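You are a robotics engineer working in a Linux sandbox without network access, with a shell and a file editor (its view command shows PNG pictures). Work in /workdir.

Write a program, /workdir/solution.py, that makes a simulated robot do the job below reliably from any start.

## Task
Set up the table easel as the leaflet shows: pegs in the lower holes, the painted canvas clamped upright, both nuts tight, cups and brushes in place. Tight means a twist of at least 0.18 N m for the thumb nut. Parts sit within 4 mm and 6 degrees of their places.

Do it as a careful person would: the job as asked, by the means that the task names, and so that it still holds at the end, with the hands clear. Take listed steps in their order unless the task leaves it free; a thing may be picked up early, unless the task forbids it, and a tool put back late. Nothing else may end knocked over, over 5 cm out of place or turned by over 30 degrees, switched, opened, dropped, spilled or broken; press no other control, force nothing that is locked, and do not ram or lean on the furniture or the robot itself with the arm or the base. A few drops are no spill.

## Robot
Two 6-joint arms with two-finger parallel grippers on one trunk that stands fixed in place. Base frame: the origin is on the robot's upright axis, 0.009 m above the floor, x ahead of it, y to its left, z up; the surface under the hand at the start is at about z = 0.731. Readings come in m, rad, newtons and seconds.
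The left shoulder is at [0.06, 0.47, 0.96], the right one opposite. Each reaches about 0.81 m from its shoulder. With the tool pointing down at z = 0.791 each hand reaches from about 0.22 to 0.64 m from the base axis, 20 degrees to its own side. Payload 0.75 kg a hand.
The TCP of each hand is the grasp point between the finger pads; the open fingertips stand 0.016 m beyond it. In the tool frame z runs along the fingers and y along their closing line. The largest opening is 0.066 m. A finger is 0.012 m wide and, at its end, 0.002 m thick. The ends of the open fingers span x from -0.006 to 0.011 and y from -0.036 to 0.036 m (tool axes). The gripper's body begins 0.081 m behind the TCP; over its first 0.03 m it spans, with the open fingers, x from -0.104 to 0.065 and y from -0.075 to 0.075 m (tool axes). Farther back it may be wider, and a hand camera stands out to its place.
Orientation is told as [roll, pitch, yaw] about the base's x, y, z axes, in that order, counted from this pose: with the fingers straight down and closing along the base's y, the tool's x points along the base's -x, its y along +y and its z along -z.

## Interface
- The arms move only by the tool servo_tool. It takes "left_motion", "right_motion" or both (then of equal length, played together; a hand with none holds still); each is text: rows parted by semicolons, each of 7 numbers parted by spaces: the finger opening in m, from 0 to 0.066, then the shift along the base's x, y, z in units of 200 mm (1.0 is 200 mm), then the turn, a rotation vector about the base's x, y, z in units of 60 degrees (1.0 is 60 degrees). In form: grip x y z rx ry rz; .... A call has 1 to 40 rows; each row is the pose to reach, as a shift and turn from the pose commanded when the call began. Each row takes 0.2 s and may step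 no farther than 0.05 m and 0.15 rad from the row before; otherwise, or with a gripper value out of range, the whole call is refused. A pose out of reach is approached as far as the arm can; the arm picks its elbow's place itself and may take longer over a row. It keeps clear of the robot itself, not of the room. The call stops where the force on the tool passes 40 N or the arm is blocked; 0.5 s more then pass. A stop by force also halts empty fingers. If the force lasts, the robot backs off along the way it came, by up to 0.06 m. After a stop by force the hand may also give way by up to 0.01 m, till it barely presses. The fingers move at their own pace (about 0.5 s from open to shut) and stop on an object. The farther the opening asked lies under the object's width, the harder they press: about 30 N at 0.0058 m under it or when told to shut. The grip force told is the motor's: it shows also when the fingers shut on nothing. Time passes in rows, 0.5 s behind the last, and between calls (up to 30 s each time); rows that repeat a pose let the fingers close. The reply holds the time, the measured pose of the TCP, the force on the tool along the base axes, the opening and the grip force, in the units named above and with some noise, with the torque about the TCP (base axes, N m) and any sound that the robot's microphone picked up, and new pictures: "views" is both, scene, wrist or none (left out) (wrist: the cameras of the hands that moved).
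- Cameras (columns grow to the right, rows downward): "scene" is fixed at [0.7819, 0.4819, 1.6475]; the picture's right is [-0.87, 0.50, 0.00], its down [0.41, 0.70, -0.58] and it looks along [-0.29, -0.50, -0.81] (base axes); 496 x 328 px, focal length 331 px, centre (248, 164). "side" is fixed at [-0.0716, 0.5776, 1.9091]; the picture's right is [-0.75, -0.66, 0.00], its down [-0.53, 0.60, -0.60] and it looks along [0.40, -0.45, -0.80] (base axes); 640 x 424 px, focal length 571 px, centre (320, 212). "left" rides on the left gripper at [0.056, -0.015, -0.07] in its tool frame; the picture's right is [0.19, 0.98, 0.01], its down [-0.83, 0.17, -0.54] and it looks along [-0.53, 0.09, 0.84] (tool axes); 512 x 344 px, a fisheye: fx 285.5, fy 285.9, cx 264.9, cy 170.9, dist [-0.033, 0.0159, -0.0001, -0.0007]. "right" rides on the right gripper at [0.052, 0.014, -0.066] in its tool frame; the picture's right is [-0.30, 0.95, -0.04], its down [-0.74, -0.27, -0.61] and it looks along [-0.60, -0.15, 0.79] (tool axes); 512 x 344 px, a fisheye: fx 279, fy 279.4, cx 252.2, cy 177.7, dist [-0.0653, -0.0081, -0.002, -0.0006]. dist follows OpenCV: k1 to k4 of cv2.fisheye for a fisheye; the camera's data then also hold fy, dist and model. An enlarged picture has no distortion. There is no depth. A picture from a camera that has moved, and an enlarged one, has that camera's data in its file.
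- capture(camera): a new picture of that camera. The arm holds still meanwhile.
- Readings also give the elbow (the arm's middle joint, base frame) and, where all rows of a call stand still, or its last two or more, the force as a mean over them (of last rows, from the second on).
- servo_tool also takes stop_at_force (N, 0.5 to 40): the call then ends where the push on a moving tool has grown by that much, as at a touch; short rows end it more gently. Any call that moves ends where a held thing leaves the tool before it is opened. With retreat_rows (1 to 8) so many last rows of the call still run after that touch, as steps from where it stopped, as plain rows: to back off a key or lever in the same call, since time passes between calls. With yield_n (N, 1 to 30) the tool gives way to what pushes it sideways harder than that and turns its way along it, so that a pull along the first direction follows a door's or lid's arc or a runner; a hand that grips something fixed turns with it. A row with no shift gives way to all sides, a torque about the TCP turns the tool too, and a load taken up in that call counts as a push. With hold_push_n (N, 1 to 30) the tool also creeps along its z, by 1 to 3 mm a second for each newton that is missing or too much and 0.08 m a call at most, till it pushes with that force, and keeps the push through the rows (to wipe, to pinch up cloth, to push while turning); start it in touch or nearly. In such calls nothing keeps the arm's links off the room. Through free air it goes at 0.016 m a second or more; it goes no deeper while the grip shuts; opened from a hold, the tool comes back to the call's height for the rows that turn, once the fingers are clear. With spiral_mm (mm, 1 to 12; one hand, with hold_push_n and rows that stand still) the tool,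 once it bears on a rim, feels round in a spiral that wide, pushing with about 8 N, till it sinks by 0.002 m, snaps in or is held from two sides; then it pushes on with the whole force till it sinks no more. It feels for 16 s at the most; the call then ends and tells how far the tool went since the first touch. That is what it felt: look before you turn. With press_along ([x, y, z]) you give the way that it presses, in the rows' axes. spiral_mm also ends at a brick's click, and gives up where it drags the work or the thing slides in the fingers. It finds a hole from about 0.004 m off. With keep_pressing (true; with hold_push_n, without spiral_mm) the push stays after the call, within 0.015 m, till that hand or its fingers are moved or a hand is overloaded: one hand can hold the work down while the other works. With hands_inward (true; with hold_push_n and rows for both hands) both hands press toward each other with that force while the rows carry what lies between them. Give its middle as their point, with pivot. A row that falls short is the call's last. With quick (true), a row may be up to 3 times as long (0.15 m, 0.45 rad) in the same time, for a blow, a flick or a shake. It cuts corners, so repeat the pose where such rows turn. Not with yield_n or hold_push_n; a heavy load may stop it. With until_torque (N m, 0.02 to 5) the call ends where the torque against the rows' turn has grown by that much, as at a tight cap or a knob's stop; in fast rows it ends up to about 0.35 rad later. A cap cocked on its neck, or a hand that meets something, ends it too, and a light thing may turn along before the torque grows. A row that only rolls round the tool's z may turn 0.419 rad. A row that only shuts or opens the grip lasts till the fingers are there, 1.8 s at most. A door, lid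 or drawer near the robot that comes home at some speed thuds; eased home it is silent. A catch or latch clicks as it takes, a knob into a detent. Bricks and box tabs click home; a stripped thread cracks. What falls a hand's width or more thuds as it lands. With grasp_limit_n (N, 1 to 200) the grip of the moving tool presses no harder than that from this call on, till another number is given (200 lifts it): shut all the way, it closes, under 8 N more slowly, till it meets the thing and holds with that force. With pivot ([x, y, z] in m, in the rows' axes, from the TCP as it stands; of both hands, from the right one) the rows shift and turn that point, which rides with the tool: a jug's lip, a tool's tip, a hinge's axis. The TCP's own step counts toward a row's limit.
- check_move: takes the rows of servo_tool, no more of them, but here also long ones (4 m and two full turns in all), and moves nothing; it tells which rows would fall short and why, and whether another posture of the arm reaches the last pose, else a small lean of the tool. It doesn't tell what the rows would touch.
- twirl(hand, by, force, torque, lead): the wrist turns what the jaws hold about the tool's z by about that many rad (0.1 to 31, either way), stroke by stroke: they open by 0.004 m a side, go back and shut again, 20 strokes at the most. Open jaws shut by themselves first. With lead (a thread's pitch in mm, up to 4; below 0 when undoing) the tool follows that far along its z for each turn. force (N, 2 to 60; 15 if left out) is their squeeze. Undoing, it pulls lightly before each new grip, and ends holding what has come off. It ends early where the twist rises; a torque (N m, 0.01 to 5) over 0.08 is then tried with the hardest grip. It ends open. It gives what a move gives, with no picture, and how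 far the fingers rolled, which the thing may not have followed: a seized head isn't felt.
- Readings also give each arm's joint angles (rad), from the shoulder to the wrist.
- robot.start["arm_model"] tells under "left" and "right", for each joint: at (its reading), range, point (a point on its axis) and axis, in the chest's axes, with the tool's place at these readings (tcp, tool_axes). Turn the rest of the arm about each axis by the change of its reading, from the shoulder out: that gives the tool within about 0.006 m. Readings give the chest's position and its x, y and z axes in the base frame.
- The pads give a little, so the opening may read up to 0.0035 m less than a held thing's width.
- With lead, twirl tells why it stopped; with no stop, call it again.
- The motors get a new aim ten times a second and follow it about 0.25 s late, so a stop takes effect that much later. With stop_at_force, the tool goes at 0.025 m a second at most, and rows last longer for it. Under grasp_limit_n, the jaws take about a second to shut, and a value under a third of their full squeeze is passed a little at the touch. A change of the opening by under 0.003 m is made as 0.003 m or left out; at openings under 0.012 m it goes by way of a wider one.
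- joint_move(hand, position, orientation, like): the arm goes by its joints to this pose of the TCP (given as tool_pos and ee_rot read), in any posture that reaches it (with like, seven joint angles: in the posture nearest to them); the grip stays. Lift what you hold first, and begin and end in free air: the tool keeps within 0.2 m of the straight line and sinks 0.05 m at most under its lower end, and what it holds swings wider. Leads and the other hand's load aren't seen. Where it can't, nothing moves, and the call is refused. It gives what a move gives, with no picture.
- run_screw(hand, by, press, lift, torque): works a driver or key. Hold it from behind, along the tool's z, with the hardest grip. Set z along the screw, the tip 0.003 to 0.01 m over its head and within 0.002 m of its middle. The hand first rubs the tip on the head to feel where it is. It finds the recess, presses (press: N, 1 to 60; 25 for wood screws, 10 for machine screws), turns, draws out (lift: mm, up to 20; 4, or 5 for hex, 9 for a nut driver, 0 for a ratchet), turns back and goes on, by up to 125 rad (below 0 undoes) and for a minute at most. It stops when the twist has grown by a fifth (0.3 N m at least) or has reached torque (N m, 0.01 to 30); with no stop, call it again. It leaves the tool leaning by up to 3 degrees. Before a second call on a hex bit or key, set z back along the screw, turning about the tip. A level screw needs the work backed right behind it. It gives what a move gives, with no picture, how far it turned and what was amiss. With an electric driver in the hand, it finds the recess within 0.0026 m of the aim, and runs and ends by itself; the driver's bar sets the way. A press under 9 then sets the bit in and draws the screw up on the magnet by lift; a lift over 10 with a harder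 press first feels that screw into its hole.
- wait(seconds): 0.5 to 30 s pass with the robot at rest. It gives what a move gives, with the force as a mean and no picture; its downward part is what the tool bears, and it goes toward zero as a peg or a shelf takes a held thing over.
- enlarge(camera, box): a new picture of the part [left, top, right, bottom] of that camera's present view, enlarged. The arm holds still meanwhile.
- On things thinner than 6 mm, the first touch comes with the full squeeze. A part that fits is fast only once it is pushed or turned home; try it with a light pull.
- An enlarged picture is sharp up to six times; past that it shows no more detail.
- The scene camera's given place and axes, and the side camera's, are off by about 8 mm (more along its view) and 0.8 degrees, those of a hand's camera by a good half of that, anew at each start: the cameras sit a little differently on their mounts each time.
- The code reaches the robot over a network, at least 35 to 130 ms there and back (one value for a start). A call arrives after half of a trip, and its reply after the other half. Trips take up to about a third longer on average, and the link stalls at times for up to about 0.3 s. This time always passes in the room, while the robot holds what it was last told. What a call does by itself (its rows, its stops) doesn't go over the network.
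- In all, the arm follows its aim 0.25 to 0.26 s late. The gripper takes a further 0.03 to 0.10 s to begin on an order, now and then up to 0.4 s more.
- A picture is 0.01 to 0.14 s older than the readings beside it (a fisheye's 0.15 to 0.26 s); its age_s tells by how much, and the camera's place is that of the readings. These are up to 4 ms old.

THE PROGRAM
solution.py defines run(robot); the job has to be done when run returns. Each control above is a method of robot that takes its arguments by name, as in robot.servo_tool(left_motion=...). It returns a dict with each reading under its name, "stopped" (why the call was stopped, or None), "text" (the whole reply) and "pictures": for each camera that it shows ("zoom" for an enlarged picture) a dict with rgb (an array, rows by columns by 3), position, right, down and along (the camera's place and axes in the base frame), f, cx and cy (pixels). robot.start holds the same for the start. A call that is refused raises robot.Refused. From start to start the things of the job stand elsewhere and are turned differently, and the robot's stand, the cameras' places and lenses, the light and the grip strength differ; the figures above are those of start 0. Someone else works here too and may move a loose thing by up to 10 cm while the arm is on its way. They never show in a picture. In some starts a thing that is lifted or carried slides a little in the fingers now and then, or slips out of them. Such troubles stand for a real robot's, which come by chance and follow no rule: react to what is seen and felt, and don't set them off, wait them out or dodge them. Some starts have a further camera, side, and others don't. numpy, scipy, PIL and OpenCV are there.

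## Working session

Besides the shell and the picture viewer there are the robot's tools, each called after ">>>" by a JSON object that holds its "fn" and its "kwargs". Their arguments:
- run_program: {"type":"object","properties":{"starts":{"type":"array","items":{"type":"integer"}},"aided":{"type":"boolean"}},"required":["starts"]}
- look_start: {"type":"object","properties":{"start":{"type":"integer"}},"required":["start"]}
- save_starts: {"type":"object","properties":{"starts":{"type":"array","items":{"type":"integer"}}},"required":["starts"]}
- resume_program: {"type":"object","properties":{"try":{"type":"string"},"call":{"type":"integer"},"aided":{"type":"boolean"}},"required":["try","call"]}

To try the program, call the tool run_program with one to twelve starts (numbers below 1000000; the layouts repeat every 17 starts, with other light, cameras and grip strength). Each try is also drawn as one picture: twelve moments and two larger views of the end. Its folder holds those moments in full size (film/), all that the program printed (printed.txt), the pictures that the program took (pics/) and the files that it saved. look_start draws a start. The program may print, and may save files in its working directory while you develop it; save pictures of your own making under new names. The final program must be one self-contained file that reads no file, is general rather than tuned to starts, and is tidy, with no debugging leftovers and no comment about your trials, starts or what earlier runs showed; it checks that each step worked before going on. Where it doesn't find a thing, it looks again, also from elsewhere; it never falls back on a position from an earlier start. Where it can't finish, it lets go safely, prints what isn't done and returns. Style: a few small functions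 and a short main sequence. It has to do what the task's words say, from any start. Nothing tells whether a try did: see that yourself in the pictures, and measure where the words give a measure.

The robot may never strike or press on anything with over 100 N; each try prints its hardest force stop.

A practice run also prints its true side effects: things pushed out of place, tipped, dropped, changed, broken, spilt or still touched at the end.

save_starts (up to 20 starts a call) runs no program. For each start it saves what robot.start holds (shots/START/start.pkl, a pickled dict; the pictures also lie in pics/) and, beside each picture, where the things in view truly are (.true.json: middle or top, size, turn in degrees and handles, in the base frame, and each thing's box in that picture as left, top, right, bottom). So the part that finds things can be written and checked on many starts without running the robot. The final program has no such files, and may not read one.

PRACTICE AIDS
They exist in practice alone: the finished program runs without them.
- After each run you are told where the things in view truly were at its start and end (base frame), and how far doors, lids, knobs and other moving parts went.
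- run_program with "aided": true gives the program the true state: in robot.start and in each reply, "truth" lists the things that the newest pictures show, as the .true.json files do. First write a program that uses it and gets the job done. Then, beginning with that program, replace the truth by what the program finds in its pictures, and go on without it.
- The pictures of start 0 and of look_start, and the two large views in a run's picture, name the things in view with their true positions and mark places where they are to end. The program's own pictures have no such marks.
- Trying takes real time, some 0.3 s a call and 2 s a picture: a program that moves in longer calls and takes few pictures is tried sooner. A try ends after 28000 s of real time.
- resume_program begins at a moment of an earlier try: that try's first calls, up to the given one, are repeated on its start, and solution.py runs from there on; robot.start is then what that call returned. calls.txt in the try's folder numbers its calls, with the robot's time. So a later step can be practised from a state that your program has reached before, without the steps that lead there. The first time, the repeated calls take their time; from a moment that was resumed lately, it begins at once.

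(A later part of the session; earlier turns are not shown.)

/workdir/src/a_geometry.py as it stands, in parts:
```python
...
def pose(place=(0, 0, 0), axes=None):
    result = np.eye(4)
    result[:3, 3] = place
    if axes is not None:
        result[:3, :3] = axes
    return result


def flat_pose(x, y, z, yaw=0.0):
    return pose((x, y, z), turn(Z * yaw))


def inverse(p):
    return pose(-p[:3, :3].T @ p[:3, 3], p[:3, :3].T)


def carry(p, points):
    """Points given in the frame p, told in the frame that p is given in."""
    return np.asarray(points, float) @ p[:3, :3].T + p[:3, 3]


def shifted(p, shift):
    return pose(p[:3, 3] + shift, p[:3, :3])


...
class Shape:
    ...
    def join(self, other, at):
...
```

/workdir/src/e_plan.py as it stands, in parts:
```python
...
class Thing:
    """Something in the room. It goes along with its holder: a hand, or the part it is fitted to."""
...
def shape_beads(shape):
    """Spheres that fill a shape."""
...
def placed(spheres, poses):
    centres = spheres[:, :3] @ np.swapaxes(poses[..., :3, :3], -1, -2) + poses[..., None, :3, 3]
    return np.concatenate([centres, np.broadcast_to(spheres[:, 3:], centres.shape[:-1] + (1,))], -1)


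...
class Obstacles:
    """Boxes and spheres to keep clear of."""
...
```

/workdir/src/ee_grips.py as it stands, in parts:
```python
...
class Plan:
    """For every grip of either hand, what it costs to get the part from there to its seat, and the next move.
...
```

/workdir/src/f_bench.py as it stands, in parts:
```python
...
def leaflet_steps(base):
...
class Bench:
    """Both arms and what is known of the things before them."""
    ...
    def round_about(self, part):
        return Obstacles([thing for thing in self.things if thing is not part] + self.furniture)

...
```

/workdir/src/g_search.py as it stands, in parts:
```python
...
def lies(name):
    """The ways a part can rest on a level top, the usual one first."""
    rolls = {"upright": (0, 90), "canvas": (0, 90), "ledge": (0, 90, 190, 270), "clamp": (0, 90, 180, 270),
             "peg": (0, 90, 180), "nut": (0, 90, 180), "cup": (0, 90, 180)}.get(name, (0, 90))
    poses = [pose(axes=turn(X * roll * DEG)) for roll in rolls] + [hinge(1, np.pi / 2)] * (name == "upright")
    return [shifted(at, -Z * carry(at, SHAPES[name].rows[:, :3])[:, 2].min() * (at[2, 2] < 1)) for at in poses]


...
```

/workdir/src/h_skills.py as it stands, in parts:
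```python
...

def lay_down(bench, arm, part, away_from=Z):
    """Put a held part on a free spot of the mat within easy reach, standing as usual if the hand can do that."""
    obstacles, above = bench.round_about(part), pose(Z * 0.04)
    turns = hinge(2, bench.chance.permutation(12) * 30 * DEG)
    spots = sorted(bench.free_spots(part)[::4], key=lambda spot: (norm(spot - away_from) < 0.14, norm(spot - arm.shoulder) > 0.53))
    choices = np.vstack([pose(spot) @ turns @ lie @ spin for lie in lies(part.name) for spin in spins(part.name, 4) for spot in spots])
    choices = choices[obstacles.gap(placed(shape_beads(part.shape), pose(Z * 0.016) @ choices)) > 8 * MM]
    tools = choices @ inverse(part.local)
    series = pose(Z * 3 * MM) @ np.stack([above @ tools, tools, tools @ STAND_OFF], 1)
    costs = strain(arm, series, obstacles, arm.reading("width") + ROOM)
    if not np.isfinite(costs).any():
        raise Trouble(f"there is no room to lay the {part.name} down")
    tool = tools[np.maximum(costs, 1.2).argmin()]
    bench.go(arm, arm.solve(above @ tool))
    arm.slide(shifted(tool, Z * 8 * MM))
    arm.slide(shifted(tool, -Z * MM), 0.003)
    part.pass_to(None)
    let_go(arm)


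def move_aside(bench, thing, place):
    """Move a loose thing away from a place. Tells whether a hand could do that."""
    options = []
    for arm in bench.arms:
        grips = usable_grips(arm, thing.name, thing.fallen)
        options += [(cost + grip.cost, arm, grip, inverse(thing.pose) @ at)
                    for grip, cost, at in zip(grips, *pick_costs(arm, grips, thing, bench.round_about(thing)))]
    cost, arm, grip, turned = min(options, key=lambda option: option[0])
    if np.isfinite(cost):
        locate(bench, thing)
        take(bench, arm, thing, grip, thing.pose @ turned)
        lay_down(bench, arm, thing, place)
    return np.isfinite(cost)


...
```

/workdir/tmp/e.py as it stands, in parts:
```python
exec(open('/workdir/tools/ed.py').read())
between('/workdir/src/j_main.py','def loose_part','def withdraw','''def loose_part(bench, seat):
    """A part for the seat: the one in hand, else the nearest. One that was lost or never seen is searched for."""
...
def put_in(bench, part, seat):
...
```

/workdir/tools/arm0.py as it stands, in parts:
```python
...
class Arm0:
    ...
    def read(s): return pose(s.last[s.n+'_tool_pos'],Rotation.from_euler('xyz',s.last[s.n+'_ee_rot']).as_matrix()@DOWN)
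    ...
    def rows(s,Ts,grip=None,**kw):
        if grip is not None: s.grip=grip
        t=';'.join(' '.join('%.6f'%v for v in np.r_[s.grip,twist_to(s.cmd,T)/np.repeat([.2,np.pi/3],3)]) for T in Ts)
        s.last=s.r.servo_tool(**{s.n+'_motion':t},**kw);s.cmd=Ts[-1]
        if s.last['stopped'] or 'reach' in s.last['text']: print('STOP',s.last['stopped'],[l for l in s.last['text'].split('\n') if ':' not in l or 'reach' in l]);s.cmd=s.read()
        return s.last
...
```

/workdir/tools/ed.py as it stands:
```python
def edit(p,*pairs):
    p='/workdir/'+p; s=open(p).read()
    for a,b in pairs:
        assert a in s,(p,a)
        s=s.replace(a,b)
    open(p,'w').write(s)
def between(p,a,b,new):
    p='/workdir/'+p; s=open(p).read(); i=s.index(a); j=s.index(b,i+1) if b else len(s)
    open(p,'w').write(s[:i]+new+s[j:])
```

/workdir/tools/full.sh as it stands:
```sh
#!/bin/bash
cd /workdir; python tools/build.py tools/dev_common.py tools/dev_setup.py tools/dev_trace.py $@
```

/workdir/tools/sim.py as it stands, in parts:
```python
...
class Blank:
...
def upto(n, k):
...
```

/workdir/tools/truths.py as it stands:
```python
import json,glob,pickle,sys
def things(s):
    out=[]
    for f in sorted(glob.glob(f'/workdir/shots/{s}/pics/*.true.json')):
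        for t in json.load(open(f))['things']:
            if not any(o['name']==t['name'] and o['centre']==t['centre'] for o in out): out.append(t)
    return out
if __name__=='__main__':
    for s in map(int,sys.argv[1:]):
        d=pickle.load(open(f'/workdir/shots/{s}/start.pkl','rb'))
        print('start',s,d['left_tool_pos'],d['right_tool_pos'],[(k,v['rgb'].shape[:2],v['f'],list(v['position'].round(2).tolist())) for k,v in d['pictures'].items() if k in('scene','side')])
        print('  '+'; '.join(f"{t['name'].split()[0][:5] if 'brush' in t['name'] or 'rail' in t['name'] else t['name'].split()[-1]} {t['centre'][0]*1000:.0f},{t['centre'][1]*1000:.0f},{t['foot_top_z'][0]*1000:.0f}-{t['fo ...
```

```bash
cd /workdir; cat src/c_arm.py; cat src/e_plan.py
```

```text
# ---------------------------------------------------------------- arms

TOOL_DOWN = np.diag([-1.0, 1.0, -1.0])
UPPER_ARM, FOREARM, HAND = np.array([0.0596, 0.0, 0.3]), 0.3, 0.1997
LOWEST = np.array([-2.6, -1.6, 0.4, -2.95, 0.22, -2.97])
HIGHEST = np.array([2.6, 1.17, 2.9, 2.95, 2.1, 2.97])
STIFFNESS = np.array([60, 265, 227, 78, 60, 20])       # of the joints, in N m per rad
WIDE_OPEN = 0.066
FREE_SIGHT = turn(-Y * 17 * DEG)        # the middle of what a hand camera sees past its fingers


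def hinge(axis, angles, place=(0, 0, 0)):
    """Poses at one place, turned about the y (1) or z (2) axis by each of the angles."""
    poses = np.tile(pose(place), np.shape(angles) + (1, 1))
    a, b = (axis + 1) % 3, (axis + 2) % 3
    poses[..., a, a] = poses[..., b, b] = np.cos(angles)
    poses[..., b, a] = np.sin(angles)
    poses[..., a, b] = -np.sin(angles)
    return poses


def links(joints, shoulder):
    """Poses of the forearm, the wrist's two links and the tool."""
    q = np.moveaxis(np.asarray(joints), -1, 0)
    forearm = hinge(2, q[0], shoulder) @ hinge(1, q[1]) @ hinge(1, q[2], UPPER_ARM)
    fork = forearm @ hinge(2, q[3], Z * FOREARM)
    wrist = fork @ hinge(1, q[4])
    return forearm, fork, wrist, wrist @ hinge(2, q[5], Z * HAND)


def joints_for(tools, shoulder):
    """Joints that give these tool poses, with the elbow up and the wrist bent forward."""
    wrist = tools[..., :3, 3] - HAND * tools[..., :3, 2] - shoulder
    upper, crank = norm(UPPER_ARM), np.arctan2(UPPER_ARM[0], UPPER_ARM[2])
    bend = np.arccos(np.clip((norm(wrist) ** 2 - upper ** 2 - FOREARM ** 2) / (2 * upper * FOREARM), -1, 1))
    waist = np.arctan2(wrist[..., 1], wrist[..., 0])
    lean = (np.arctan2(norm(wrist[..., :2]), wrist[..., 2]) - crank
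            - np.arctan2(FOREARM * np.sin(bend), upper + FOREARM * np.cos(bend)))
    rest = hinge(1, -lean - bend - crank) @ hinge(2, -waist) @ tools
    return np.stack([waist, lean, bend + crank, np.arctan2(rest[..., 1, 2], rest[..., 0, 2]),
                     np.arccos(np.clip(rest[..., 2, 2], -1, 1)),
                     np.arctan2(rest[..., 2, 1], -rest[..., 2, 0])], -1)


def leeway(joints):
    """How far (rad) the joint nearest to a limit is from it."""
    return np.minimum(joints - LOWEST, HIGHEST - joints).min(-1)


def mechanics(joints):
    """The tool's twist for a turn of each joint, and gravity's torque (N m) on each."""
    forearm, fork, _, tool = links(joints + np.vstack([np.zeros(6), np.eye(6) * 1e-5]), np.zeros(3))
    height = 0.9 * forearm[:, 2, 3] + 0.95 * fork[:, 2, 3] + 0.35 * tool[:, 2, 3]
    spin = (tool[1:, :3, :3] @ tool[0, :3, :3].T)[:, (2, 0, 1), (1, 2, 0)]
    return np.c_[tool[1:, :3, 3] - tool[0, :3, 3], spin].T / 1e-5, 9.81 * (height[1:] - height[0]) / 1e-5


class Lag:
    """How far each motor's aim lies from its joint, through sag and friction. It is learnt as the arm moves."""

    def __init__(self):
        # mrad for each joint: sag by load, friction, friction by load, and a rest that drifts
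        self.values = np.ravel([(0, 2.5, 2.5, 15, 9, 0), (2.5, 7, 2.5, 3.5, 3, 3), (0, 1, 0.8, 0, 0, 0), [0] * 6]) / 1000
        self.doubt = np.diag(np.ravel([(0, 0.5, 0.8, 6, 6, 0), (1, 3, 2, 1, 1, 1), (0, 0.3, 0.6, 0, 0, 0), [1] * 6]) ** 2) / 1e6

    def terms(self, joints, way):
        load = mechanics(joints)[1]
        return np.hstack([np.diag(term) for term in (load, way, way * abs(load), np.ones(6))])

    def __call__(self, joints, way):
        return self.terms(joints, way) @ self.values

    def learn(self, joints, way, seen, moved):
        """Take in the lag seen after the joints have moved by so much through free air."""
        scatter = np.linalg.solve(mechanics(joints)[0], np.diag(np.repeat([0.0008, 0.002], 3)))
        noise = scatter @ scatter.T + np.diag(np.where(moved * way > 0.003, 0.001, 0.03) ** 2)
        self.doubt[18:, 18:] += np.eye(6) * 1e-6 * min(norm(moved), 1)
        terms = self.terms(joints, way)
        gain = np.linalg.solve(terms @ self.doubt @ terms.T + noise, terms @ self.doubt).T
        self.values += gain @ np.clip(seen - terms @ self.values, -0.015, 0.015)
        self.doubt -= gain @ terms @ self.doubt


class Arm:
    """One arm. Its joints and poses are the true ones: the readings, corrected by calibrate()."""

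    def __init__(self, robot, name, reply):
        self.robot, self.name, self.reply = robot, name, reply
        self.side = 1 if name == "left" else -1
        self.told_shoulder = np.add(robot.start["chest position"], robot.start["arm_model"][name]["point"][1])
        self.lens = View(robot.start["pictures"][name])
        self.told_mount = inverse(self.told_tool()) @ self.lens.pose
        self.correct(np.zeros(15))
        self.lag, self.way, self.push = Lag(), np.zeros(6), np.zeros(6)
        self.aim, self.sure = self.told_joints(), False
        self.opening, self.casts = WIDE_OPEN, []

    def correct(self, errors):
        """Take over the offsets of the joints (6), the shoulder (3) and the camera (6)."""
        self.offsets = errors[:6]
        self.shoulder = self.told_shoulder + errors[6:9]
        self.mount = nudged(self.told_mount, errors[9:])

    def reading(self, what):
        return np.array(self.reply[f"{self.name}_{what}"])

    def told_tool(self):
        return pose(self.reading("tool_pos"), Rotation.from_euler("xyz", self.reading("ee_rot")).as_matrix() @ TOOL_DOWN)

    def told_joints(self):
        return joints_for(self.told_tool(), self.told_shoulder)

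    @property
    def joints(self):
        return self.told_joints() + self.offsets

    @property
    def pose(self):
        return self.tool_at(self.joints)

    def tool_at(self, joints):
        return links(joints, self.shoulder)[-1]

    def camera_for(self, told_joints):
        return self.tool_at(told_joints + self.offsets) @ self.mount

    def solve(self, tools):
        return joints_for(np.asarray(tools), self.shoulder)

    def send(self, aims, **options):
        """Play motor aims as rows. Tells whether they ran to their end."""
        tools = links(np.array([self.aim, *aims]), self.told_shoulder)[-1]
        rows = [np.r_[self.opening, twist_to(tools[0], tool) / np.repeat([0.2, np.pi / 3], 3)] for tool in tools[1:]]
        text = "; ".join(" ".join(f"{value:.6f}" for value in row) for row in rows)
        self.reply.update(self.robot.servo_tool(**{f"{self.name}_motion": text}, **options))
        self.aim = aims[-1]
        ended = not self.reply["stopped"] and norm(tools[-1][:3, 3] - self.reading("tool_pos")) < 0.06
        if not ended:
            self.way, self.push = np.zeros((2, 6))
            self.aim, self.sure = self.aim_for(self.joints), False
        return ended

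    def hop(self, aim):
        """Set the motors' aims outright. This scatters less than rows do, but is for small steps in free air."""
        tool = links(aim, self.told_shoulder)[-1]
        self.reply.update(self.robot.joint_move(
            hand=self.name, position=tool[:3, 3].tolist(), like=self.reading("joint angles").tolist(),
            orientation=roll_pitch_yaw(tool[:3, :3] @ TOOL_DOWN)))
        self.aim, self.sure = aim, True

    def aim_for(self, joints):
        return joints - self.offsets + self.lag(joints, self.way) + self.push @ mechanics(joints)[0] / STIFFNESS

    def bear(self, force, point):
        """From the next move on, push with this force at this point."""
        self.push = np.r_[force, np.cross(point - self.pose[:3, 3], force)]

    def relax(self):
        """Stop pressing on whatever the hand touches."""
        self.way, self.push = np.zeros((2, 6))
        self.follow([self.joints])

    def aims_along(self, path):
        """Motor aims that lead the joints along a path in spite of sag and friction."""
        held, aims = self.joints, []
        for joints in path:
            moves = abs(joints - held) > 0.0012
            self.way = np.where(moves, np.sign(joints - held), self.way)
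            held = np.where(moves, joints, held)
            aims.append(self.aim_for(joints))
        return aims

    def in_rows(self, start, goals, step):
        """Joint values from start through the goals, no farther apart than step (m) at the tool."""
        rows = []
        for goal in goals:
            tools = self.tool_at(np.linspace(start, goal, 21))
            shift = norm(np.diff(tools[:, :3, 3], axis=0)).max()
            swing = np.sqrt((np.diff(tools[:, :3, :3], axis=0) ** 2).sum((1, 2)).max() / 2)
            count = int(20 * max(shift / step, swing / min(3.2 * step + 0.04, 0.145))) + 1
            rows += list(np.linspace(start, goal, count + 1)[1:])
            start = goal
        return rows

    def follow(self, path, step=0.04, rows=20, **options):
        """Move through a list of joint values."""
        if not self.sure:
            self.hop(self.aim_for(self.joints))
        aims = self.aims_along(self.in_rows(self.joints, path, step))
        aims = self.in_rows(self.aim, aims, 0.049)
        return all(self.send(aims[first:first + rows], **options) for first in range(0, len(aims), rows))

    def learn(self, before):
        self.lag.learn(self.joints, self.way, self.aim - self.told_joints(), self.joints - before)

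    def travel(self, path, step=0.04):
        """Move through free air, slowing down at the end."""
        before, goal = [self.joints, *path][-2:]
        near = [goal + (before - goal) * min(rest / abs(before - goal).max(), 1) for rest in (0.05, 0.012)]
        done = self.follow([*path[:-1], *near, goal], step)
        if done:
            self.learn(before)
        return done

    def line(self, goal, step=0.01):
        """Joint values along a straight way from the tool's present pose."""
        start = self.pose
        twist = twist_to(start, goal)
        count = int(max(norm(twist[:3]), 0.2 * norm(twist[3:])) / step) + 1
        return self.solve([nudged(start, twist * (k + 1) / count) for k in range(count)])

    def slide(self, goal, step=0.01):
        return self.follow(self.line(goal), step)

    def settle(self, goal, direction, tip, within, tries=8):
        """Come up to the goal along a direction until a point of the tool is that near to its line."""
        joints = self.solve(goal)
        back = self.solve(shifted(goal, -direction * 0.004)) - joints
        back += np.sign(back) * np.maximum(0.006 - abs(back), 0)
        for _ in range(tries):
            miss = carry(self.pose, tip) - carry(goal, tip)
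            if norm(np.cross(miss, direction)) < within and abs(miss @ direction) < 2 * MM:
                return True
            self.follow([joints + back])
            before, self.way = self.joints, -np.sign(back)
            self.hop(self.aim_for(joints))
            self.learn(before)
        return False

    def grip(self, opening, **options):
        self.opening = opening
        self.send([self.aim] * 2, **options)

    def picture(self, box=None):
        """A picture from the hand camera, or an enlarged part of one, with the camera's true pose."""
        self.reply.update(self.robot.wait(seconds=0.5))
        if box is None:
            view = View(self.robot.capture(camera=self.name)["pictures"][self.name])
        else:
            view = View(self.robot.enlarge(camera=self.name, box=[int(v) for v in box])["pictures"]["zoom"])
        view.arm, view.opening = self, float(self.reading("width"))
        view.told_joints = joints_for(view.pose @ inverse(self.told_mount), self.told_shoulder)
        view.pose = self.camera_for(view.told_joints)
        mask_fingers(view, self.mount)
        return view


# ---------------------------------------------------------------- keeping clear

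class Thing:
    """Something in the room. It goes along with its holder: a hand, or the part it is fitted to."""

    def __init__(self, name, shape, at):
        self.name, self.shape, self.holder, self.local = name, shape, None, at
        self.seat, self.fitted, self.failures = None, False, 0

    @property
    def pose(self):
        return self.holder.pose @ self.local if self.holder else self.local

    @pose.setter
    def pose(self, at):
        self.local = inverse(self.holder.pose) @ at if self.holder else at

    @property
    def fallen(self):
        return not self.holder and bool(self.pose[2, 2] < 0.9)

    def pass_to(self, holder):
        at, self.holder = self.pose, holder
        self.pose = at

    def way_out(self):
        """The shift that lifts it clear of where it rests."""
        return carry(self.seat.pose, self.seat.hover) - self.pose[:3, 3] if self.seat else Z * 0.04

    def corners(self, margin=0.006):
        signs = np.array([(x, y, z) for x in (-1, 1) for y in (-1, 1) for z in (-1, 1)])
        points = np.vstack([carry(middle, signs * half) for middle, half in self.shape.boxes])
        return carry(self.pose, np.where(signs < 0, points.min(0) - margin, points.max(0) + margin))


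def beads(*strings):
    """Spheres (x, y, z, radius) strung between pairs of spheres given in mm."""
    spheres = []
    for first, last in strings:
        count = int(norm(np.subtract(last, first)[:3]) / (first[3] + last[3]) * 2.2) + 2
        spheres.append(np.linspace(first, last, count if first != last else 1))
    return np.vstack(spheres) * MM


FOREARM_BEADS = beads(((0, 0, 0, 45), (0, 0, 170, 30)))
FORK_BEADS = beads(((0, 0, -95, 42), (0, 0, -55, 46)), ((0, 0, 0, 40),) * 2)
WRIST_BEADS = beads(((0, 0, 28, 40), (0, 0, 55, 40)))
PALM_BEADS = beads(((-22, 0, -113, 23), (-2, 0, -113, 23)), ((-9, -67, -86, 14), (-9, 67, -86, 14)),
                   ((9, -67, -86, 14), (9, 67, -86, 14)), ((-30, 0, -93, 11),) * 2, ((22, -15, -94, 11), (22, 15, -94, 11)),
                   ((-73, -12, -121, 16), (-73, 12, -121, 16)), ((-96, -13, -110, 16), (-96, 13, -110, 16)))
FINGER_BEADS = beads(((-4, 1.5, 13.5, 2.8), (-16, 11, -28, 10)), ((7, 1.5, 13.5, 2.8), (16, 11, -28, 10)),
                     ((1.5, 1.5, 13.5, 2.8),) * 2, ((-16, 15, -42, 14), (18, 15, -42, 14)), ((-10, 16, -62, 15), (10, 16, -62, 15)))


def hand_beads(arm, opening):
    finger = FINGER_BEADS + (0, opening / 2, 0, 0)
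    camera = np.r_[arm.told_mount[:3, 3] - Z * 14 * MM, 13 * MM]
    return np.vstack([PALM_BEADS, camera, finger, finger * (1, -1, 1, 1)])


def shape_beads(shape):
    """Spheres that fill a shape."""
    spheres = []
    for middle, half in shape.boxes:
        radius = max(half.min(), 4 * MM)
        spans = [np.linspace(-1, 1, int(np.ceil(h / radius))) * max(h - radius, 0) for h in half]
        centres = carry(middle, np.stack(np.meshgrid(*spans), -1).reshape(-1, 3))
        spheres.append(np.c_[centres, np.full(len(centres), 1.3 * radius)])
    return np.vstack(spheres)


def placed(spheres, poses):
    centres = spheres[:, :3] @ np.swapaxes(poses[..., :3, :3], -1, -2) + poses[..., None, :3, 3]
    return np.concatenate([centres, np.broadcast_to(spheres[:, 3:], centres.shape[:-1] + (1,))], -1)


def arm_beads(arm, joints, hand):
    return np.concatenate([placed(spheres, poses) for spheres, poses in
                           zip((FOREARM_BEADS, FORK_BEADS, WRIST_BEADS, hand), links(joints, arm.shoulder))], -2)


class Obstacles:
    """Boxes and spheres to keep clear of."""

    def __init__(self, things, spheres=np.zeros((0, 4))):
        boxes = [(thing.pose @ middle, half) for thing in things for middle, half in thing.shape.boxes]
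        self.frames = np.array([inverse(middle)[:3] for middle, _ in boxes], np.float32)
        self.halves = np.array([half for _, half in boxes], np.float32)
        self.spheres = spheres

    def gap(self, spheres):
        """The least distance to any obstacle, for each set of spheres."""
        if spheres.size > 200000 and len(spheres) > 1:
            return np.concatenate([self.gap(some) for some in np.array_split(spheres, 2)])
        flat = spheres.reshape(-1, 4).astype(np.float32)
        centres, squares = flat[:, :3].T.copy(), np.ones(len(flat), np.float32)
        for frame, half in zip(self.frames, self.halves):
            beyond = np.maximum(abs(frame[:, :3] @ centres + frame[:, 3:]) - half[:, None], 0)
            squares = np.minimum(squares, (beyond * beyond).sum(0))
        nearest = np.sqrt(squares)
        if len(self.spheres):
            nearest = np.minimum(nearest, (cdist(flat[:, :3], self.spheres[:, :3]) - self.spheres[:, 3]).min(1))
        return (nearest - flat[:, 3]).reshape(spheres.shape[:-1]).min(-1)


def route(arm, goal, gaps, chance, margin=0.02):
    """A short list of joint values that leads to the goal. gaps(joints) tells the distances that have to stay open."""
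    start = arm.joints
    ends = np.array([start, goal])
    end_gaps, end_tools = gaps(ends), arm.tool_at(ends)[:, :3, 3]

    def free_share(a, b):
        joints = np.linspace(a, b, int(abs(b - a).max() / 0.03) + 2)
        away = norm(arm.tool_at(joints)[:, None, :3, 3] - end_tools)
        needed = np.minimum(margin, (end_gaps - 0.002 + 0.12 * away[..., None]).min(1))
        return np.cumprod((gaps(joints) >= needed).all(1)).mean()

    def grow(tree, guess):
        for path in (tree[0], min(tree, key=lambda path: norm(path[-1] - guess))):
            share = free_share(path[-1], guess)
            if share == 1:
                tree.append(path + [guess])
                return True
        if share * norm(guess - path[-1]) > 0.2:
            tree.append(path + [path[-1] + 0.7 * share * (guess - path[-1])])
        return False

    def shortened(path):
        onward = next((k for k in range(len(path) - 1, 1, -1) if free_share(path[0], path[k]) == 1), 1)
        return [path[onward]] + shortened(path[onward:]) if path[1:] else []

    if free_share(start, goal) == 1:
        return [goal]
    trees = [[start]], [[goal]]
    for attempt in range(1500):
        spread = 0.15 + attempt / 700
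        guess = start + (goal - start) * chance.uniform(-0.1, 1.1) + spread * chance.normal(size=6) * (0.6, 0.6, 0.6, 1, 1, 1)
        guess = np.clip(guess - (0, 0.8 * spread, 0, 0, 0, 0), LOWEST, HIGHEST)
        if grow(trees[0], guess) & grow(trees[1], guess):
            return shortened(trees[0][-1] + trees[1][-1][-2::-1])
    return None


def facing(direction, hint):
    """Axes whose z is the direction and whose x is as near to the hint as it can be."""
    z = unit(direction)
    y = unit(np.cross(z, hint))
    return np.stack([np.cross(y, z), y, z], -1)


def sighting_pose(arm, eye, target, spin=0.0):
    """The tool's pose at which its camera stands at the eye and sees the target past the fingers."""
    tool = hinge(2, spin)
    tool[..., :3, :3] = facing(np.subtract(target, eye), (-1, 0, -0.2)) @ tool[..., :3, :3] @ FREE_SIGHT.T
    tool[..., :3, 3] = eye - tool[..., :3, :3] @ arm.mount[:3, 3]
    return tool


def box_around(view, points, least=90):
    """The square of a picture that holds these points."""
    pixels = np.clip(view.pixels(points), 0, view.size)
    side = np.clip(np.ptp(pixels, axis=0).max() + 12, least, view.size.min())
    corner = np.clip((pixels.min(0) + pixels.max(0) - side) / 2, 0, view.size - side)
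    return np.r_[corner, corner + side]
```

```bash
cd /workdir; sed -i "s#between('/workdir/src#between('src#" tmp/e.py; python tmp/e.py; sed -n 1,40p src/j_main.py; tools/full.sh tools/dev_drop.py; cat tmp/d1.py
```

```text
# ---------------------------------------------------------------- the job

def loose_part(bench, seat):
    """A part for the seat: the one in hand, else the nearest. One that was lost or never seen is searched for."""
    if seat.name in bench.last_seen or all(thing.fitted for thing in bench.things if thing.name == seat.name):
        look_for(bench, seat)
    return min((thing for thing in bench.things if thing.name == seat.name and not thing.fitted),
               key=lambda part: part.failures - 9 * bool(part.holder) + norm(part.pose[:3, 3] - seat.pose[:3, 3]))


def put_in(bench, part, seat):
    try:
        if part.holder is bench.base and seat.bears(part):
            arm = bench.arm_for(part)
        else:
            arm, at = fetch(bench, part, seat)
            set_down(bench, arm, part, seat, at)
        confirm(bench, arm, part, seat)
    except Trouble:
        part.failures += 1
        raise
    return part


def install(bench, seat, tries=10):
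    """Get a part into its seat and see that it is there."""
    for _ in range(tries - 1):
        try:
            return put_in(bench, loose_part(bench, seat), seat)
        except Trouble:
            recover(bench)
    return put_in(bench, loose_part(bench, seat), seat)


def withdraw(bench):
    """Lay down what the hands still hold, and take them out of the way."""
    for arm in bench.arms:
        with contextlib.suppress(Trouble, arm.robot.Refused):
2345 lines
# plans for fallen parts
exec(open('/workdir/tools/sim.py').read())
VERBOSE=False
rng=np.random.default_rng(3)
for k in map(int, sys.argv[1].split(',')):
  name = leaflet_steps(Thing('b',BASE,np.eye(4)))[k].name
  for li in range(1,len(lies(name))):
    out=[]; t=time.time()
    for n in (0,3,6,9,12,16,4,7):
        b, part, seat = upto(n, k); ob=b.round_about(part)
        while True:
            p0 = seat.pose[:3,3] + (part.pose[:3,3]-seat.pose[:3,3])*rng.uniform(0,1) + rng.normal(size=3)*.05
            onb = Obstacles([b.base]).gap(np.r_[p0[:2], b.floor+.01, 0][None])==0
            T = flat_pose(*p0[:2], b.floor+onb*.0215, rng.uniform(0,6.3)) @ lies(name)[li]
            T = shifted(T, (p0-carry(T, part.shape.rows[:,:3]).mean(0))*(1,1,0))
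            if ob.gap(placed(shape_beads(part.shape), pose(Z*.008)@T))>0 and abs(carry(inverse(b.mat.pose),p0)[0])<.16: break
        part.pose=T; p=Plan(b,part,seat); m = p.moves.get(p.first, [None])[0]
        pk = np.isfinite(p.for_all(pick_costs, part)[0]).sum()
        out.append(f"{p.cost:.1f}{'' if m is seat else 's' if isinstance(m, Seat) else 'h'}" + (f"({pk} {p0[:2].round(2)})" if np.isinf(p.cost) else ''))
    print(name, li, ' '.join(out), round(time.time()-t), flush=True)
```

```bash
cd /workdir; cat > tmp/d3.py <<'EOF'
# install of fallen parts, offline
exec(open('/workdir/tools/sim.py').read())
VERBOSE=False
Bench.look=lambda b,a,*x,**k: Blank(a)
rng=np.random.default_rng(3); EV=[]
for nm in ('sweep','move_aside','lay_down','take','set_down'):
    def mk(nm,f):
        def g(*a,**k):
            r=f(*a,**k); EV.append(nm[:2]+('' if r is None else str(int(r)))); return r
        return g
    globals()[nm]=mk(nm,globals()[nm])
_pi=Plan.__init__
def pi(p,b,part,seat): _pi(p,b,part,seat); EV.append(f'{p.cost:.0f}')
Plan.__init__=pi
for k in map(int, sys.argv[1].split(',')):
  name = leaflet_steps(Thing('b',BASE,np.eye(4)))[k].name
  for li in range(1,len(lies(name))):
    t=time.time()
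    for n in (0,6,9,16):
        b, part, seat = upto(n, k); ob=b.round_about(part)
        while True:
            p0 = seat.pose[:3,3] + (part.pose[:3,3]-seat.pose[:3,3])*rng.uniform(0,1) + rng.normal(size=3)*.05
            onb = Obstacles([b.base]).gap(np.r_[p0[:2], b.floor+.01, 0][None])==0
            T = flat_pose(*p0[:2], b.floor+onb*.0215, rng.uniform(0,6.3)) @ lies(name)[li]
            T = shifted(T, (p0-carry(T, part.shape.rows[:,:3]).mean(0))*(1,1,0))
            if ob.gap(placed(shape_beads(part.shape), pose(Z*.008)@T))>0 and abs(carry(inverse(b.mat.pose),p0)[0])<.16: break
        part.pose=T; EV[:]=[]
        try: put_in(b,part,seat); r='ok'
        except Trouble as e: r=str(e)
        print(name, li, n, p0[:2].round(2), 'onbase'*int(onb), ' '.join(EV), r, round(time.time()-t), flush=True)
EOF
(timeout 560 python tmp/d3.py 14,3,9,8 > tmp/o1.txt 2>&1 &) ; timeout 560 python tmp/d3.py 11,0,5,2; sleep 3; cat tmp/o1.txt
```

```text
cup 1 0 [ 0.4  -0.07] onbase 1 ta 0 se ok 3
cup 1 6 [ 0.45 -0.26]  9 ta 7 ta 3 se 1 ta 1 se ok 18
cup 1 9 [0.41 0.16] onbase 8 ta 6 ta 3 se 1 ta 0 se ok 91
cup 1 16 [ 0.4  -0.27]  5 ta 3 ta 0 se ok 96
cup 2 0 [ 0.41 -0.12] onbase 5 ta 3 ta 0 se ok 5
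cup 2 6 [ 0.43 -0.26]  8 ta 6 ta 3 se 1 ta 1 se ok 18
cup 2 9 [ 0.38 -0.1 ] onbase 5 ta 3 ta 0 se ok 23
cup 2 16 [ 0.4  -0.16] onbase 5 ta 4 ta 0 se ok 28
upright 1 0 [0.58 0.05]  6 ta 4 ta 0 se ok 22
upright 1 6 [0.52 0.  ] onbase 2 ta 0 se ok 22
upright 1 9 [0.53 0.13]  2 ta 0 se ok 23
upright 1 16 [0.47 0.03] onbase 2 ta 0 se ok 24
upright 2 0 [0.5  0.06] onbase 2 ta 0 se ok 1
upright 2 6 [ 0.51 -0.11] onbase 2 ta 0 se ok 1
upright 2 9 [0.45 0.05] onbase 1 ta 0 se ok 2
upright 2 16 [ 0.52 -0.01]  3 ta 0 se ok 3
ledge 1 0 [0.46 0.25]  5 ta 3 ta 0 se ok 17
ledge 1 6 [0.49 0.09] onbase 5 ta 3 ta 0 se ok 32
ledge 1 9 [0.46 0.06] onbase 6 ta 6 ta 4 ta 0 se ok 56
ledge 1 16 [0.41 0.27]  5 ta 3 ta 0 se ok 72
ledge 2 0 [ 0.52 -0.03] onbase inf mo0 sw1 8 ta 3 ta 0 se ok 29
ledge 2 6 [ 0.41 -0.  ] onbase 7 ta 6 ta 4 ta 0 se ok 53
ledge 2 9 [ 0.36 -0.1 ] onbase 7 ta 6 ta 3 ta 0 se ok 77
ledge 2 16 [0.48 0.02] onbase 8 ta 3 ta 0 se ok 93
ledge 3 0 [0.51 0.06] onbase 2 ta 0 se ok 2
ledge 3 6 [0.53 0.18]  5 ta 3 ta 0 se ok 18
ledge 3 9 [0.41 0.15] onbase 5 ta 3 ta 0 se ok 35
ledge 3 16 [0.44 0.16]  2 ta 0 se ok 37
cross rail 1 0 [0.37 0.17]  5 ta 4 ta 1 se ok 19
cross rail 1 6 [0.49 0.05] onbase 5 ta 4 ta 1 se ok 38
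cross rail 1 9 [0.44 0.07] onbase 6 ta 4 ta 0 se ok 59
cross rail 1 16 [0.35 0.2 ]  5 ta 3 ta 0 se ok 78
green brush 1 0 [ 0.36 -0.16]  4 ta 2 se ok 7
green brush 1 6 [ 0.48 -0.08] onbase inf mo0 sw1 inf mo0 sw1 inf mo0 sw1 inf mo0 sw1 12 ta 11 ta 7 ta 4 ta 0 se ok 38
green brush 1 9 [ 0.53 -0.27]  4 ta 0 se ok 43
green brush 1 16 [ 0.4  -0.23]  2 ta 0 se ok 44
peg 1 0 [ 0.43 -0.12] onbase inf ta la mo1 inf ta la mo1 inf ta la mo1 3 ta 1 se ok 53
peg 1 6 [ 0.39 -0.17] onbase inf ta la mo1 2 ta 1 se ok 72
peg 1 9 [0.32 0.08] onbase 9 ta 5 ta 0 se ok 107
peg 1 16 [ 0.49 -0.18] onbase 13 ta la mo1 3 ta 1 se ok 128
peg 2 0 [0.4  0.04] onbase 7 ta 4 ta 1 se ok 30
peg 2 6 [ 0.34 -0.12]  7 ta 5 ta 1 se ok 60
peg 2 9 [0.33 0.1 ] onbase 7 ta 5 ta 0 se ok 94
peg 2 16 [ 0.41 -0.2 ]  8 ta 5 ta 0 se ok 129
nut 1 0 [ 0.44 -0.07] onbase inf mo0 sw1 1 ta 0 se ok 9
nut 1 6 [ 0.55 -0.32]  1 ta 0 se ok 11
nut 1 9 [ 0.47 -0.02] onbase 2 ta 1 se ok 12
nut 1 16 [ 0.41 -0.06] onbase inf mo0 sw0 sw0 no hand can get the nut to its place 22
nut 2 0 [0.36 0.  ]  6 ta 4 ta 0 se ok 14
nut 2 6 [ 0.41 -0.16] onbase 7 ta 5 ta 0 se ok 30
nut 2 9 [0.52 0.05]  9 ta la mo1 7 ta 5 ta 1 se ok 55
nut 2 16 [0.35 0.07] onbase 6 ta 4 ta 0 se ok 72
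head rail 1 0 [0.53 0.01] onbase 6 ta 3 ta 0 se ok 23
```

>>> {"fn": "run_program", "kwargs": {"starts": [2,3,8,10,13,15], "aided": true}}

```text
start 2: the program ran to its end; ended at 2422 s after 1251 calls; force stops 0; side effects: none; picture: runs/052_start2/film.png
truly, at the start (base frame, m): easel base middle [0.408, 0.069, 0.767], turned -87.0 degrees; easel upright middle [0.566, 0.175, 0.854], turned 94.0 degrees; rest peg middle [0.553, -0.152, 0.753], turned -166.0 degrees; easel upright middle [0.576, 0.035, 0.854], turned -89.0 degrees; rest peg middle [0.312, -0.053, 0.753], turned 40.0 degrees; cross rail middle [0.257, 0.412, 0.743], turned -89.0 degrees; picture ledge middle [0.383, 0.35, 0.747], turned 87.0 degrees; top clamp middle [0.476, 0.368, 0.746], turned 81.0 degrees; head rail middle [0.576, 0.388, 0.742], turned 62.0 degrees; painted canvas middle [0.601, -0.199, 0.786], turned 94.0 degrees; dipper cup middle [0.318, -0.275, 0.755], turned 47.0 degrees; dipper cup middle [0.355, -0.318, 0.755], turned 149.0 degrees; blue stencil brush middle [0.491, -0.295, 0.797], turned -172.0 degrees; green stencil brush middle [0.493, -0.167, 0.792], turned 110.0 degrees; yellow stencil brush middle [0.501, -0.205, 0.787], turned 105.0 degrees; thumb nut middle [0.587, -0.3, 0.744], turned -1.0 degrees
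truly, at the end (base frame, m): easel base middle [0.408, 0.069, 0.767], turned -87.0 degrees; easel upright middle [0.421, 0.13, 0.877], turned 93.0 degrees; rest peg middle [0.409, 0.009, 0.819], turned 45.0 degrees; easel upright middle [0.428, 0.01, 0.877], turned -87.0 degrees; rest peg middle [0.402, 0.129, 0.819], turned -89.0 degrees; cross rail middle [0.411, 0.069, 0.802], turned -86.0 degrees; picture ledge middle [0.28, 0.417, 0.744], turned 21.0 degrees; top clamp middle [0.477, 0.368, 0.746], turned 81.0 degrees; head rail middle [0.576, 0.388, 0.742], turned 62.0 degrees; painted canvas middle [0.601, -0.199, 0.786], turned 94.0 degrees; dipper cup middle [0.366, 0.189, 0.763], turned 54.0 degrees; dipper cup middle [0.437, 0.193, 0.763], turned -133.0 degrees; blue stencil brush middle [0.492, -0.295, 0.797], turned -172.0 degrees; green stencil brush middle [0.416, -0.057, 0.8], turned 119.0 degrees; yellow stencil brush middle [0.501, -0.205, 0.787], turned 105.0 degrees; thumb nut middle [0.588, -0.3, 0.744], turned -1.0 degrees
0 upright ok ; 1 upright ok ; 2 cross rail ok dropped; 3 peg ok ; 4 peg ok ; 5 ledge FAILED the ledge is not where it should be; 11 cup ok dropped; 12 cup ok dropped; 14 green brush ok dropped; fitted 8 [1251 t2422 cpu801] MB 530

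start 3: the program ran to its end; ended at 1353 s after 737 calls; force stops 0; side effects: none; picture: runs/052_start3/film.png
truly, at the start (base frame, m): easel base middle [0.416, -0.03, 0.783], turned -93.0 degrees; easel upright middle [0.598, 0.081, 0.869], turned 85.0 degrees; rest peg middle [0.305, -0.033, 0.768], turned 102.0 degrees; easel upright middle [0.587, -0.059, 0.869], turned 85.0 degrees; rest peg middle [0.286, -0.228, 0.768], turned 96.0 degrees; cross rail middle [0.341, 0.265, 0.758], turned 66.0 degrees; picture ledge middle [0.445, 0.237, 0.762], turned 100.0 degrees; top clamp middle [0.533, 0.221, 0.761], turned 83.0 degrees; head rail middle [0.617, 0.339, 0.757], turned 154.0 degrees; painted canvas middle [0.578, -0.294, 0.801], turned 85.0 degrees; dipper cup middle [0.351, -0.268, 0.77], turned -24.0 degrees; dipper cup middle [0.42, -0.451, 0.764], turned -45.0 degrees; blue stencil brush middle [0.478, -0.286, 0.812], turned -66.0 degrees; green stencil brush middle [0.483, -0.221, 0.807], turned -146.0 degrees; yellow stencil brush middle [0.451, -0.36, 0.802], turned 47.0 degrees; thumb nut middle [0.414, -0.275, 0.759], turned -113.0 degrees
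truly, at the end (base frame, m): easel base middle [0.338, -0.039, 0.783], turned -64.0 degrees; easel upright middle [0.402, 0.395, 0.76], turned 170.0 degrees; rest peg middle [0.186, -0.036, 0.053], turned 86.0 degrees; easel upright middle [0.586, -0.059, 0.869], turned 85.0 degrees; rest peg middle [0.285, -0.228, 0.768], turned 96.0 degrees; cross rail middle [0.336, 0.264, 0.758], turned 70.0 degrees; picture ledge middle [0.476, 0.292, 0.762], turned 115.0 degrees; top clamp middle [0.556, 0.225, 0.761], turned 92.0 degrees; head rail middle [0.616, 0.339, 0.757], turned 154.0 degrees; painted canvas middle [0.577, -0.294, 0.801], turned 85.0 degrees; dipper cup middle [0.254, 0.056, 0.778], turned -15.0 degrees; dipper cup middle [0.316, 0.086, 0.778], turned 32.0 degrees; blue stencil brush middle [0.477, -0.286, 0.812], turned -66.0 degrees; green stencil brush middle [0.393, -0.152, 0.815], turned 16.0 degrees; yellow stencil brush middle [0.352, -0.172, 0.81], turned -121.0 degrees; thumb nut middle [0.414, -0.275, 0.759], turned -113.0 degrees
0 upright FAILED the upright is not where it should be; 11 cup ok dropped; 12 cup ok dropped; 13 yellow brush ok dropped; 14 green brush ok dropped; fitted 4 [737 t1353 cpu270] MB 421

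start 8: the program ran to its end; ended at 1748 s after 866 calls; force stops 0; side effects: easel peg0 on the floor; easel cup0 on the floor; picture: runs/052_start8/film.png
truly, at the start (base frame, m): easel base middle [0.424, -0.158, 0.781], turned -72.0 degrees; easel upright middle [0.576, -0.032, 0.867], turned 87.0 degrees; rest peg middle [0.284, -0.07, 0.767], turned -51.0 degrees; easel upright middle [0.569, -0.172, 0.867], turned -96.0 degrees; rest peg middle [0.499, -0.415, 0.767], turned -54.0 degrees; cross rail middle [0.302, 0.176, 0.757], turned 86.0 degrees; picture ledge middle [0.425, 0.164, 0.76], turned 81.0 degrees; top clamp middle [0.517, 0.159, 0.76], turned -82.0 degrees; head rail middle [0.595, 0.209, 0.756], turned 132.0 degrees; painted canvas middle [0.568, -0.407, 0.8], turned 87.0 degrees; dipper cup middle [0.285, -0.118, 0.769], turned 32.0 degrees; dipper cup middle [0.367, -0.482, 0.769], turned -72.0 degrees; blue stencil brush middle [0.468, -0.402, 0.81], turned 85.0 degrees; green stencil brush middle [0.449, -0.33, 0.805], turned -77.0 degrees; yellow stencil brush middle [0.465, -0.467, 0.8], turned -9.0 degrees; thumb nut middle [0.285, -0.283, 0.757], turned -3.0 degrees
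truly, at the end (base frame, m): easel base middle [0.328, -0.211, 0.78], turned -36.0 degrees; easel upright middle [0.575, -0.032, 0.867], turned 87.0 degrees; rest peg middle [0.241, -0.09, 0.011], turned 147.0 degrees; easel upright middle [0.264, -0.471, 0.757], turned -169.0 degrees; rest peg middle [0.498, -0.416, 0.767], turned -54.0 degrees; cross rail middle [0.301, 0.175, 0.757], turned 86.0 degrees; picture ledge middle [0.424, 0.163, 0.76], turned 81.0 degrees; top clamp middle [0.516, 0.158, 0.76], turned -82.0 degrees; head rail middle [0.594, 0.208, 0.756], turned 132.0 degrees; painted canvas middle [0.567, -0.407, 0.8], turned 87.0 degrees; dipper cup middle [0.422, -0.104, 0.021], turned 96.0 degrees; dipper cup middle [0.366, -0.482, 0.769], turned -72.0 degrees; blue stencil brush middle [0.469, -0.408, 0.811], turned 83.0 degrees; green stencil brush middle [0.429, -0.285, 0.814], turned -141.0 degrees; yellow stencil brush middle [0.464, -0.467, 0.8], turned -9.0 degrees; thumb nut middle [0.28, -0.291, 0.757], turned -3.0 degrees
0 upright FAILED the upright is not where it should be; 12 cup FAILED the cup is not to be found; 14 green brush ok dropped; fitted 1 [866 t1748 cpu696] MB 418

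start 10: the program ran to its end; ended at 2398 s after 1127 calls; force stops 0; side effects: none; picture: runs/052_start10/film.png
truly, at the start (base frame, m): easel base middle [0.416, -0.008, 0.771], turned -88.0 degrees; easel upright middle [0.581, 0.099, 0.857], turned -84.0 degrees; rest peg middle [0.493, -0.237, 0.757], turned 52.0 degrees; easel upright middle [0.569, -0.037, 0.857], turned 100.0 degrees; rest peg middle [0.306, -0.231, 0.751], turned -9.0 degrees; cross rail middle [0.305, 0.254, 0.747], turned -93.0 degrees; picture ledge middle [0.487, 0.246, 0.75], turned 110.0 degrees; top clamp middle [0.377, 0.248, 0.75], turned -93.0 degrees; head rail middle [0.562, 0.278, 0.746], turned 96.0 degrees; painted canvas middle [0.631, -0.273, 0.79], turned 96.0 degrees; dipper cup middle [0.444, -0.286, 0.759], turned -112.0 degrees; dipper cup middle [0.586, -0.357, 0.759], turned -108.0 degrees; blue stencil brush middle [0.539, -0.348, 0.8], turned 111.0 degrees; green stencil brush middle [0.527, -0.308, 0.795], turned 158.0 degrees; yellow stencil brush middle [0.525, -0.219, 0.79], turned 69.0 degrees; thumb nut middle [0.325, -0.333, 0.745], turned -5.0 degrees
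truly, at the end (base frame, m): easel base middle [0.425, -0.008, 0.771], turned -83.0 degrees; easel upright middle [0.434, 0.054, 0.88], turned -83.0 degrees; rest peg middle [0.493, -0.237, 0.757], turned 52.0 degrees; easel upright middle [0.448, -0.065, 0.88], turned 97.0 degrees; rest peg middle [0.306, -0.231, 0.751], turned -9.0 degrees; cross rail middle [0.37, 0.193, 0.768], turned -95.0 degrees; picture ledge middle [0.487, 0.246, 0.75], turned 110.0 degrees; top clamp middle [0.377, 0.248, 0.75], turned -93.0 degrees; head rail middle [0.562, 0.278, 0.746], turned 96.0 degrees; painted canvas middle [0.631, -0.273, 0.79], turned 96.0 degrees; dipper cup middle [0.444, -0.286, 0.759], turned -112.0 degrees; dipper cup middle [0.586, -0.357, 0.759], turned -108.0 degrees; blue stencil brush middle [0.539, -0.348, 0.8], turned 111.0 degrees; green stencil brush middle [0.44, -0.133, 0.803], turned 114.0 degrees; yellow stencil brush middle [0.394, -0.138, 0.798], turned 159.0 degrees; thumb nut middle [0.325, -0.333, 0.745], turned -5.0 degrees
0 upright ok ; 1 upright ok ; 2 cross rail FAILED the cross rail is not to be found; 13 yellow brush ok dropped; 14 green brush ok dropped; fitted 4 [1127 t2398 cpu991] MB 415

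start 13: the program ran to its end; ended at 1597 s after 838 calls; force stops 0; side effects: easel peg1 on the floor; picture: runs/052_start13/film.png
truly, at the start (base frame, m): easel base middle [0.417, 0.055, 0.781], turned -87.0 degrees; easel upright middle [0.59, 0.172, 0.867], turned 95.0 degrees; rest peg middle [0.301, -0.315, 0.761], turned 178.0 degrees; easel upright middle [0.594, 0.032, 0.867], turned 92.0 degrees; rest peg middle [0.307, -0.031, 0.767], turned -35.0 degrees; cross rail middle [0.324, 0.426, 0.757], turned -109.0 degrees; picture ledge middle [0.39, 0.337, 0.76], turned -110.0 degrees; top clamp middle [0.489, 0.376, 0.76], turned -96.0 degrees; head rail middle [0.604, 0.392, 0.756], turned -89.0 degrees; painted canvas middle [0.611, -0.203, 0.8], turned 92.0 degrees; dipper cup middle [0.463, -0.169, 0.769], turned 134.0 degrees; dipper cup middle [0.455, -0.246, 0.769], turned -80.0 degrees; blue stencil brush middle [0.494, -0.252, 0.81], turned 154.0 degrees; green stencil brush middle [0.511, -0.206, 0.805], turned -156.0 degrees; yellow stencil brush middle [0.509, -0.141, 0.8], turned -44.0 degrees; thumb nut middle [0.552, -0.182, 0.757], turned -35.0 degrees
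truly, at the end (base frame, m): easel base middle [0.421, 0.02, 0.781], turned -86.0 degrees; easel upright middle [0.05, -0.194, 0.053], turned -90.0 degrees; rest peg middle [0.301, -0.315, 0.761], turned 178.0 degrees; easel upright middle [0.433, 0.081, 0.891], turned 94.0 degrees; rest peg middle [0.042, -0.351, 0.011], turned -33.0 degrees; cross rail middle [0.324, 0.425, 0.757], turned -109.0 degrees; picture ledge middle [0.39, 0.336, 0.76], turned -110.0 degrees; top clamp middle [0.489, 0.375, 0.76], turned -96.0 degrees; head rail middle [0.604, 0.391, 0.756], turned -89.0 degrees; painted canvas middle [0.605, -0.048, 0.8], turned 60.0 degrees; dipper cup middle [0.389, -0.309, 0.769], turned -48.0 degrees; dipper cup middle [0.455, -0.247, 0.769], turned -80.0 degrees; blue stencil brush middle [0.476, -0.102, 0.818], turned -165.0 degrees; green stencil brush middle [0.43, -0.106, 0.813], turned -29.0 degrees; yellow stencil brush middle [0.384, -0.109, 0.808], turned -134.0 degrees; thumb nut middle [0.552, -0.183, 0.757], turned -35.0 degrees
0 upright ok ; 1 upright FAILED the upright is not where it should be; 13 yellow brush ok dropped; 14 green brush ok dropped; 15 blue brush ok dropped; fitted 4 [838 t1597 cpu450] MB 590

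start 15: the program ran to its end; ended at 3140 s after 1740 calls; force stops 0; side effects: none; picture: runs/052_start15/film.png
truly, at the start (base frame, m): easel base middle [0.428, -0.025, 0.783], turned -77.0 degrees; easel upright middle [0.6, 0.1, 0.869], turned 96.0 degrees; rest peg middle [0.336, -0.11, 0.768], turned -2.0 degrees; easel upright middle [0.613, -0.039, 0.869], turned 96.0 degrees; rest peg middle [0.357, -0.273, 0.768], turned 49.0 degrees; cross rail middle [0.291, 0.297, 0.758], turned -67.0 degrees; picture ledge middle [0.385, 0.238, 0.762], turned 94.0 degrees; top clamp middle [0.489, 0.256, 0.761], turned 122.0 degrees; head rail middle [0.592, 0.388, 0.757], turned 10.0 degrees; painted canvas middle [0.644, -0.273, 0.801], turned 95.0 degrees; dipper cup middle [0.316, -0.177, 0.768], turned -15.0 degrees; dipper cup middle [0.591, -0.321, 0.77], turned 102.0 degrees; blue stencil brush middle [0.55, -0.346, 0.812], turned -106.0 degrees; green stencil brush middle [0.519, -0.236, 0.807], turned -168.0 degrees; yellow stencil brush middle [0.544, -0.282, 0.802], turned -39.0 degrees; thumb nut middle [0.35, -0.435, 0.754], turned 18.0 degrees
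truly, at the end (base frame, m): easel base middle [0.428, -0.025, 0.783], turned -77.0 degrees; easel upright middle [0.43, 0.037, 0.892], turned 103.0 degrees; rest peg middle [0.411, 0.032, 0.834], turned -109.0 degrees; easel upright middle [0.458, -0.079, 0.892], turned -77.0 degrees; rest peg middle [0.439, -0.084, 0.834], turned 99.0 degrees; cross rail middle [0.432, -0.025, 0.818], turned 103.0 degrees; picture ledge middle [0.427, -0.026, 0.852], turned -77.0 degrees; top clamp middle [0.45, -0.019, 0.957], turned -77.0 degrees; head rail middle [0.463, -0.018, 0.991], turned -76.0 degrees; painted canvas middle [0.434, -0.024, 0.905], turned -77.0 degrees; dipper cup middle [0.366, 0.086, 0.778], turned -158.0 degrees; dipper cup middle [0.391, 0.364, 0.768], turned 49.0 degrees; blue stencil brush middle [0.55, -0.346, 0.812], turned -106.0 degrees; green stencil brush middle [0.519, -0.236, 0.807], turned -168.0 degrees; yellow stencil brush middle [0.544, -0.282, 0.802], turned -39.0 degrees; thumb nut middle [0.48, -0.074, 1.01], turned -167.0 degrees
0 upright ok dropped; 1 upright ok dropped; 2 cross rail ok ; 3 peg ok ; 4 peg ok ; 5 ledge ok dropped; 6 canvas ok ; 7 clamp ok dropped; 8 head rail ok ; 9 nut FAILED it found no way there; nothing moved; 10 nut ok dropped; 11 cup ok dropped; 12 cup FAILED the cup is not where it should be; fitted 11 [1740 t3140 cpu754] MB 585
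```

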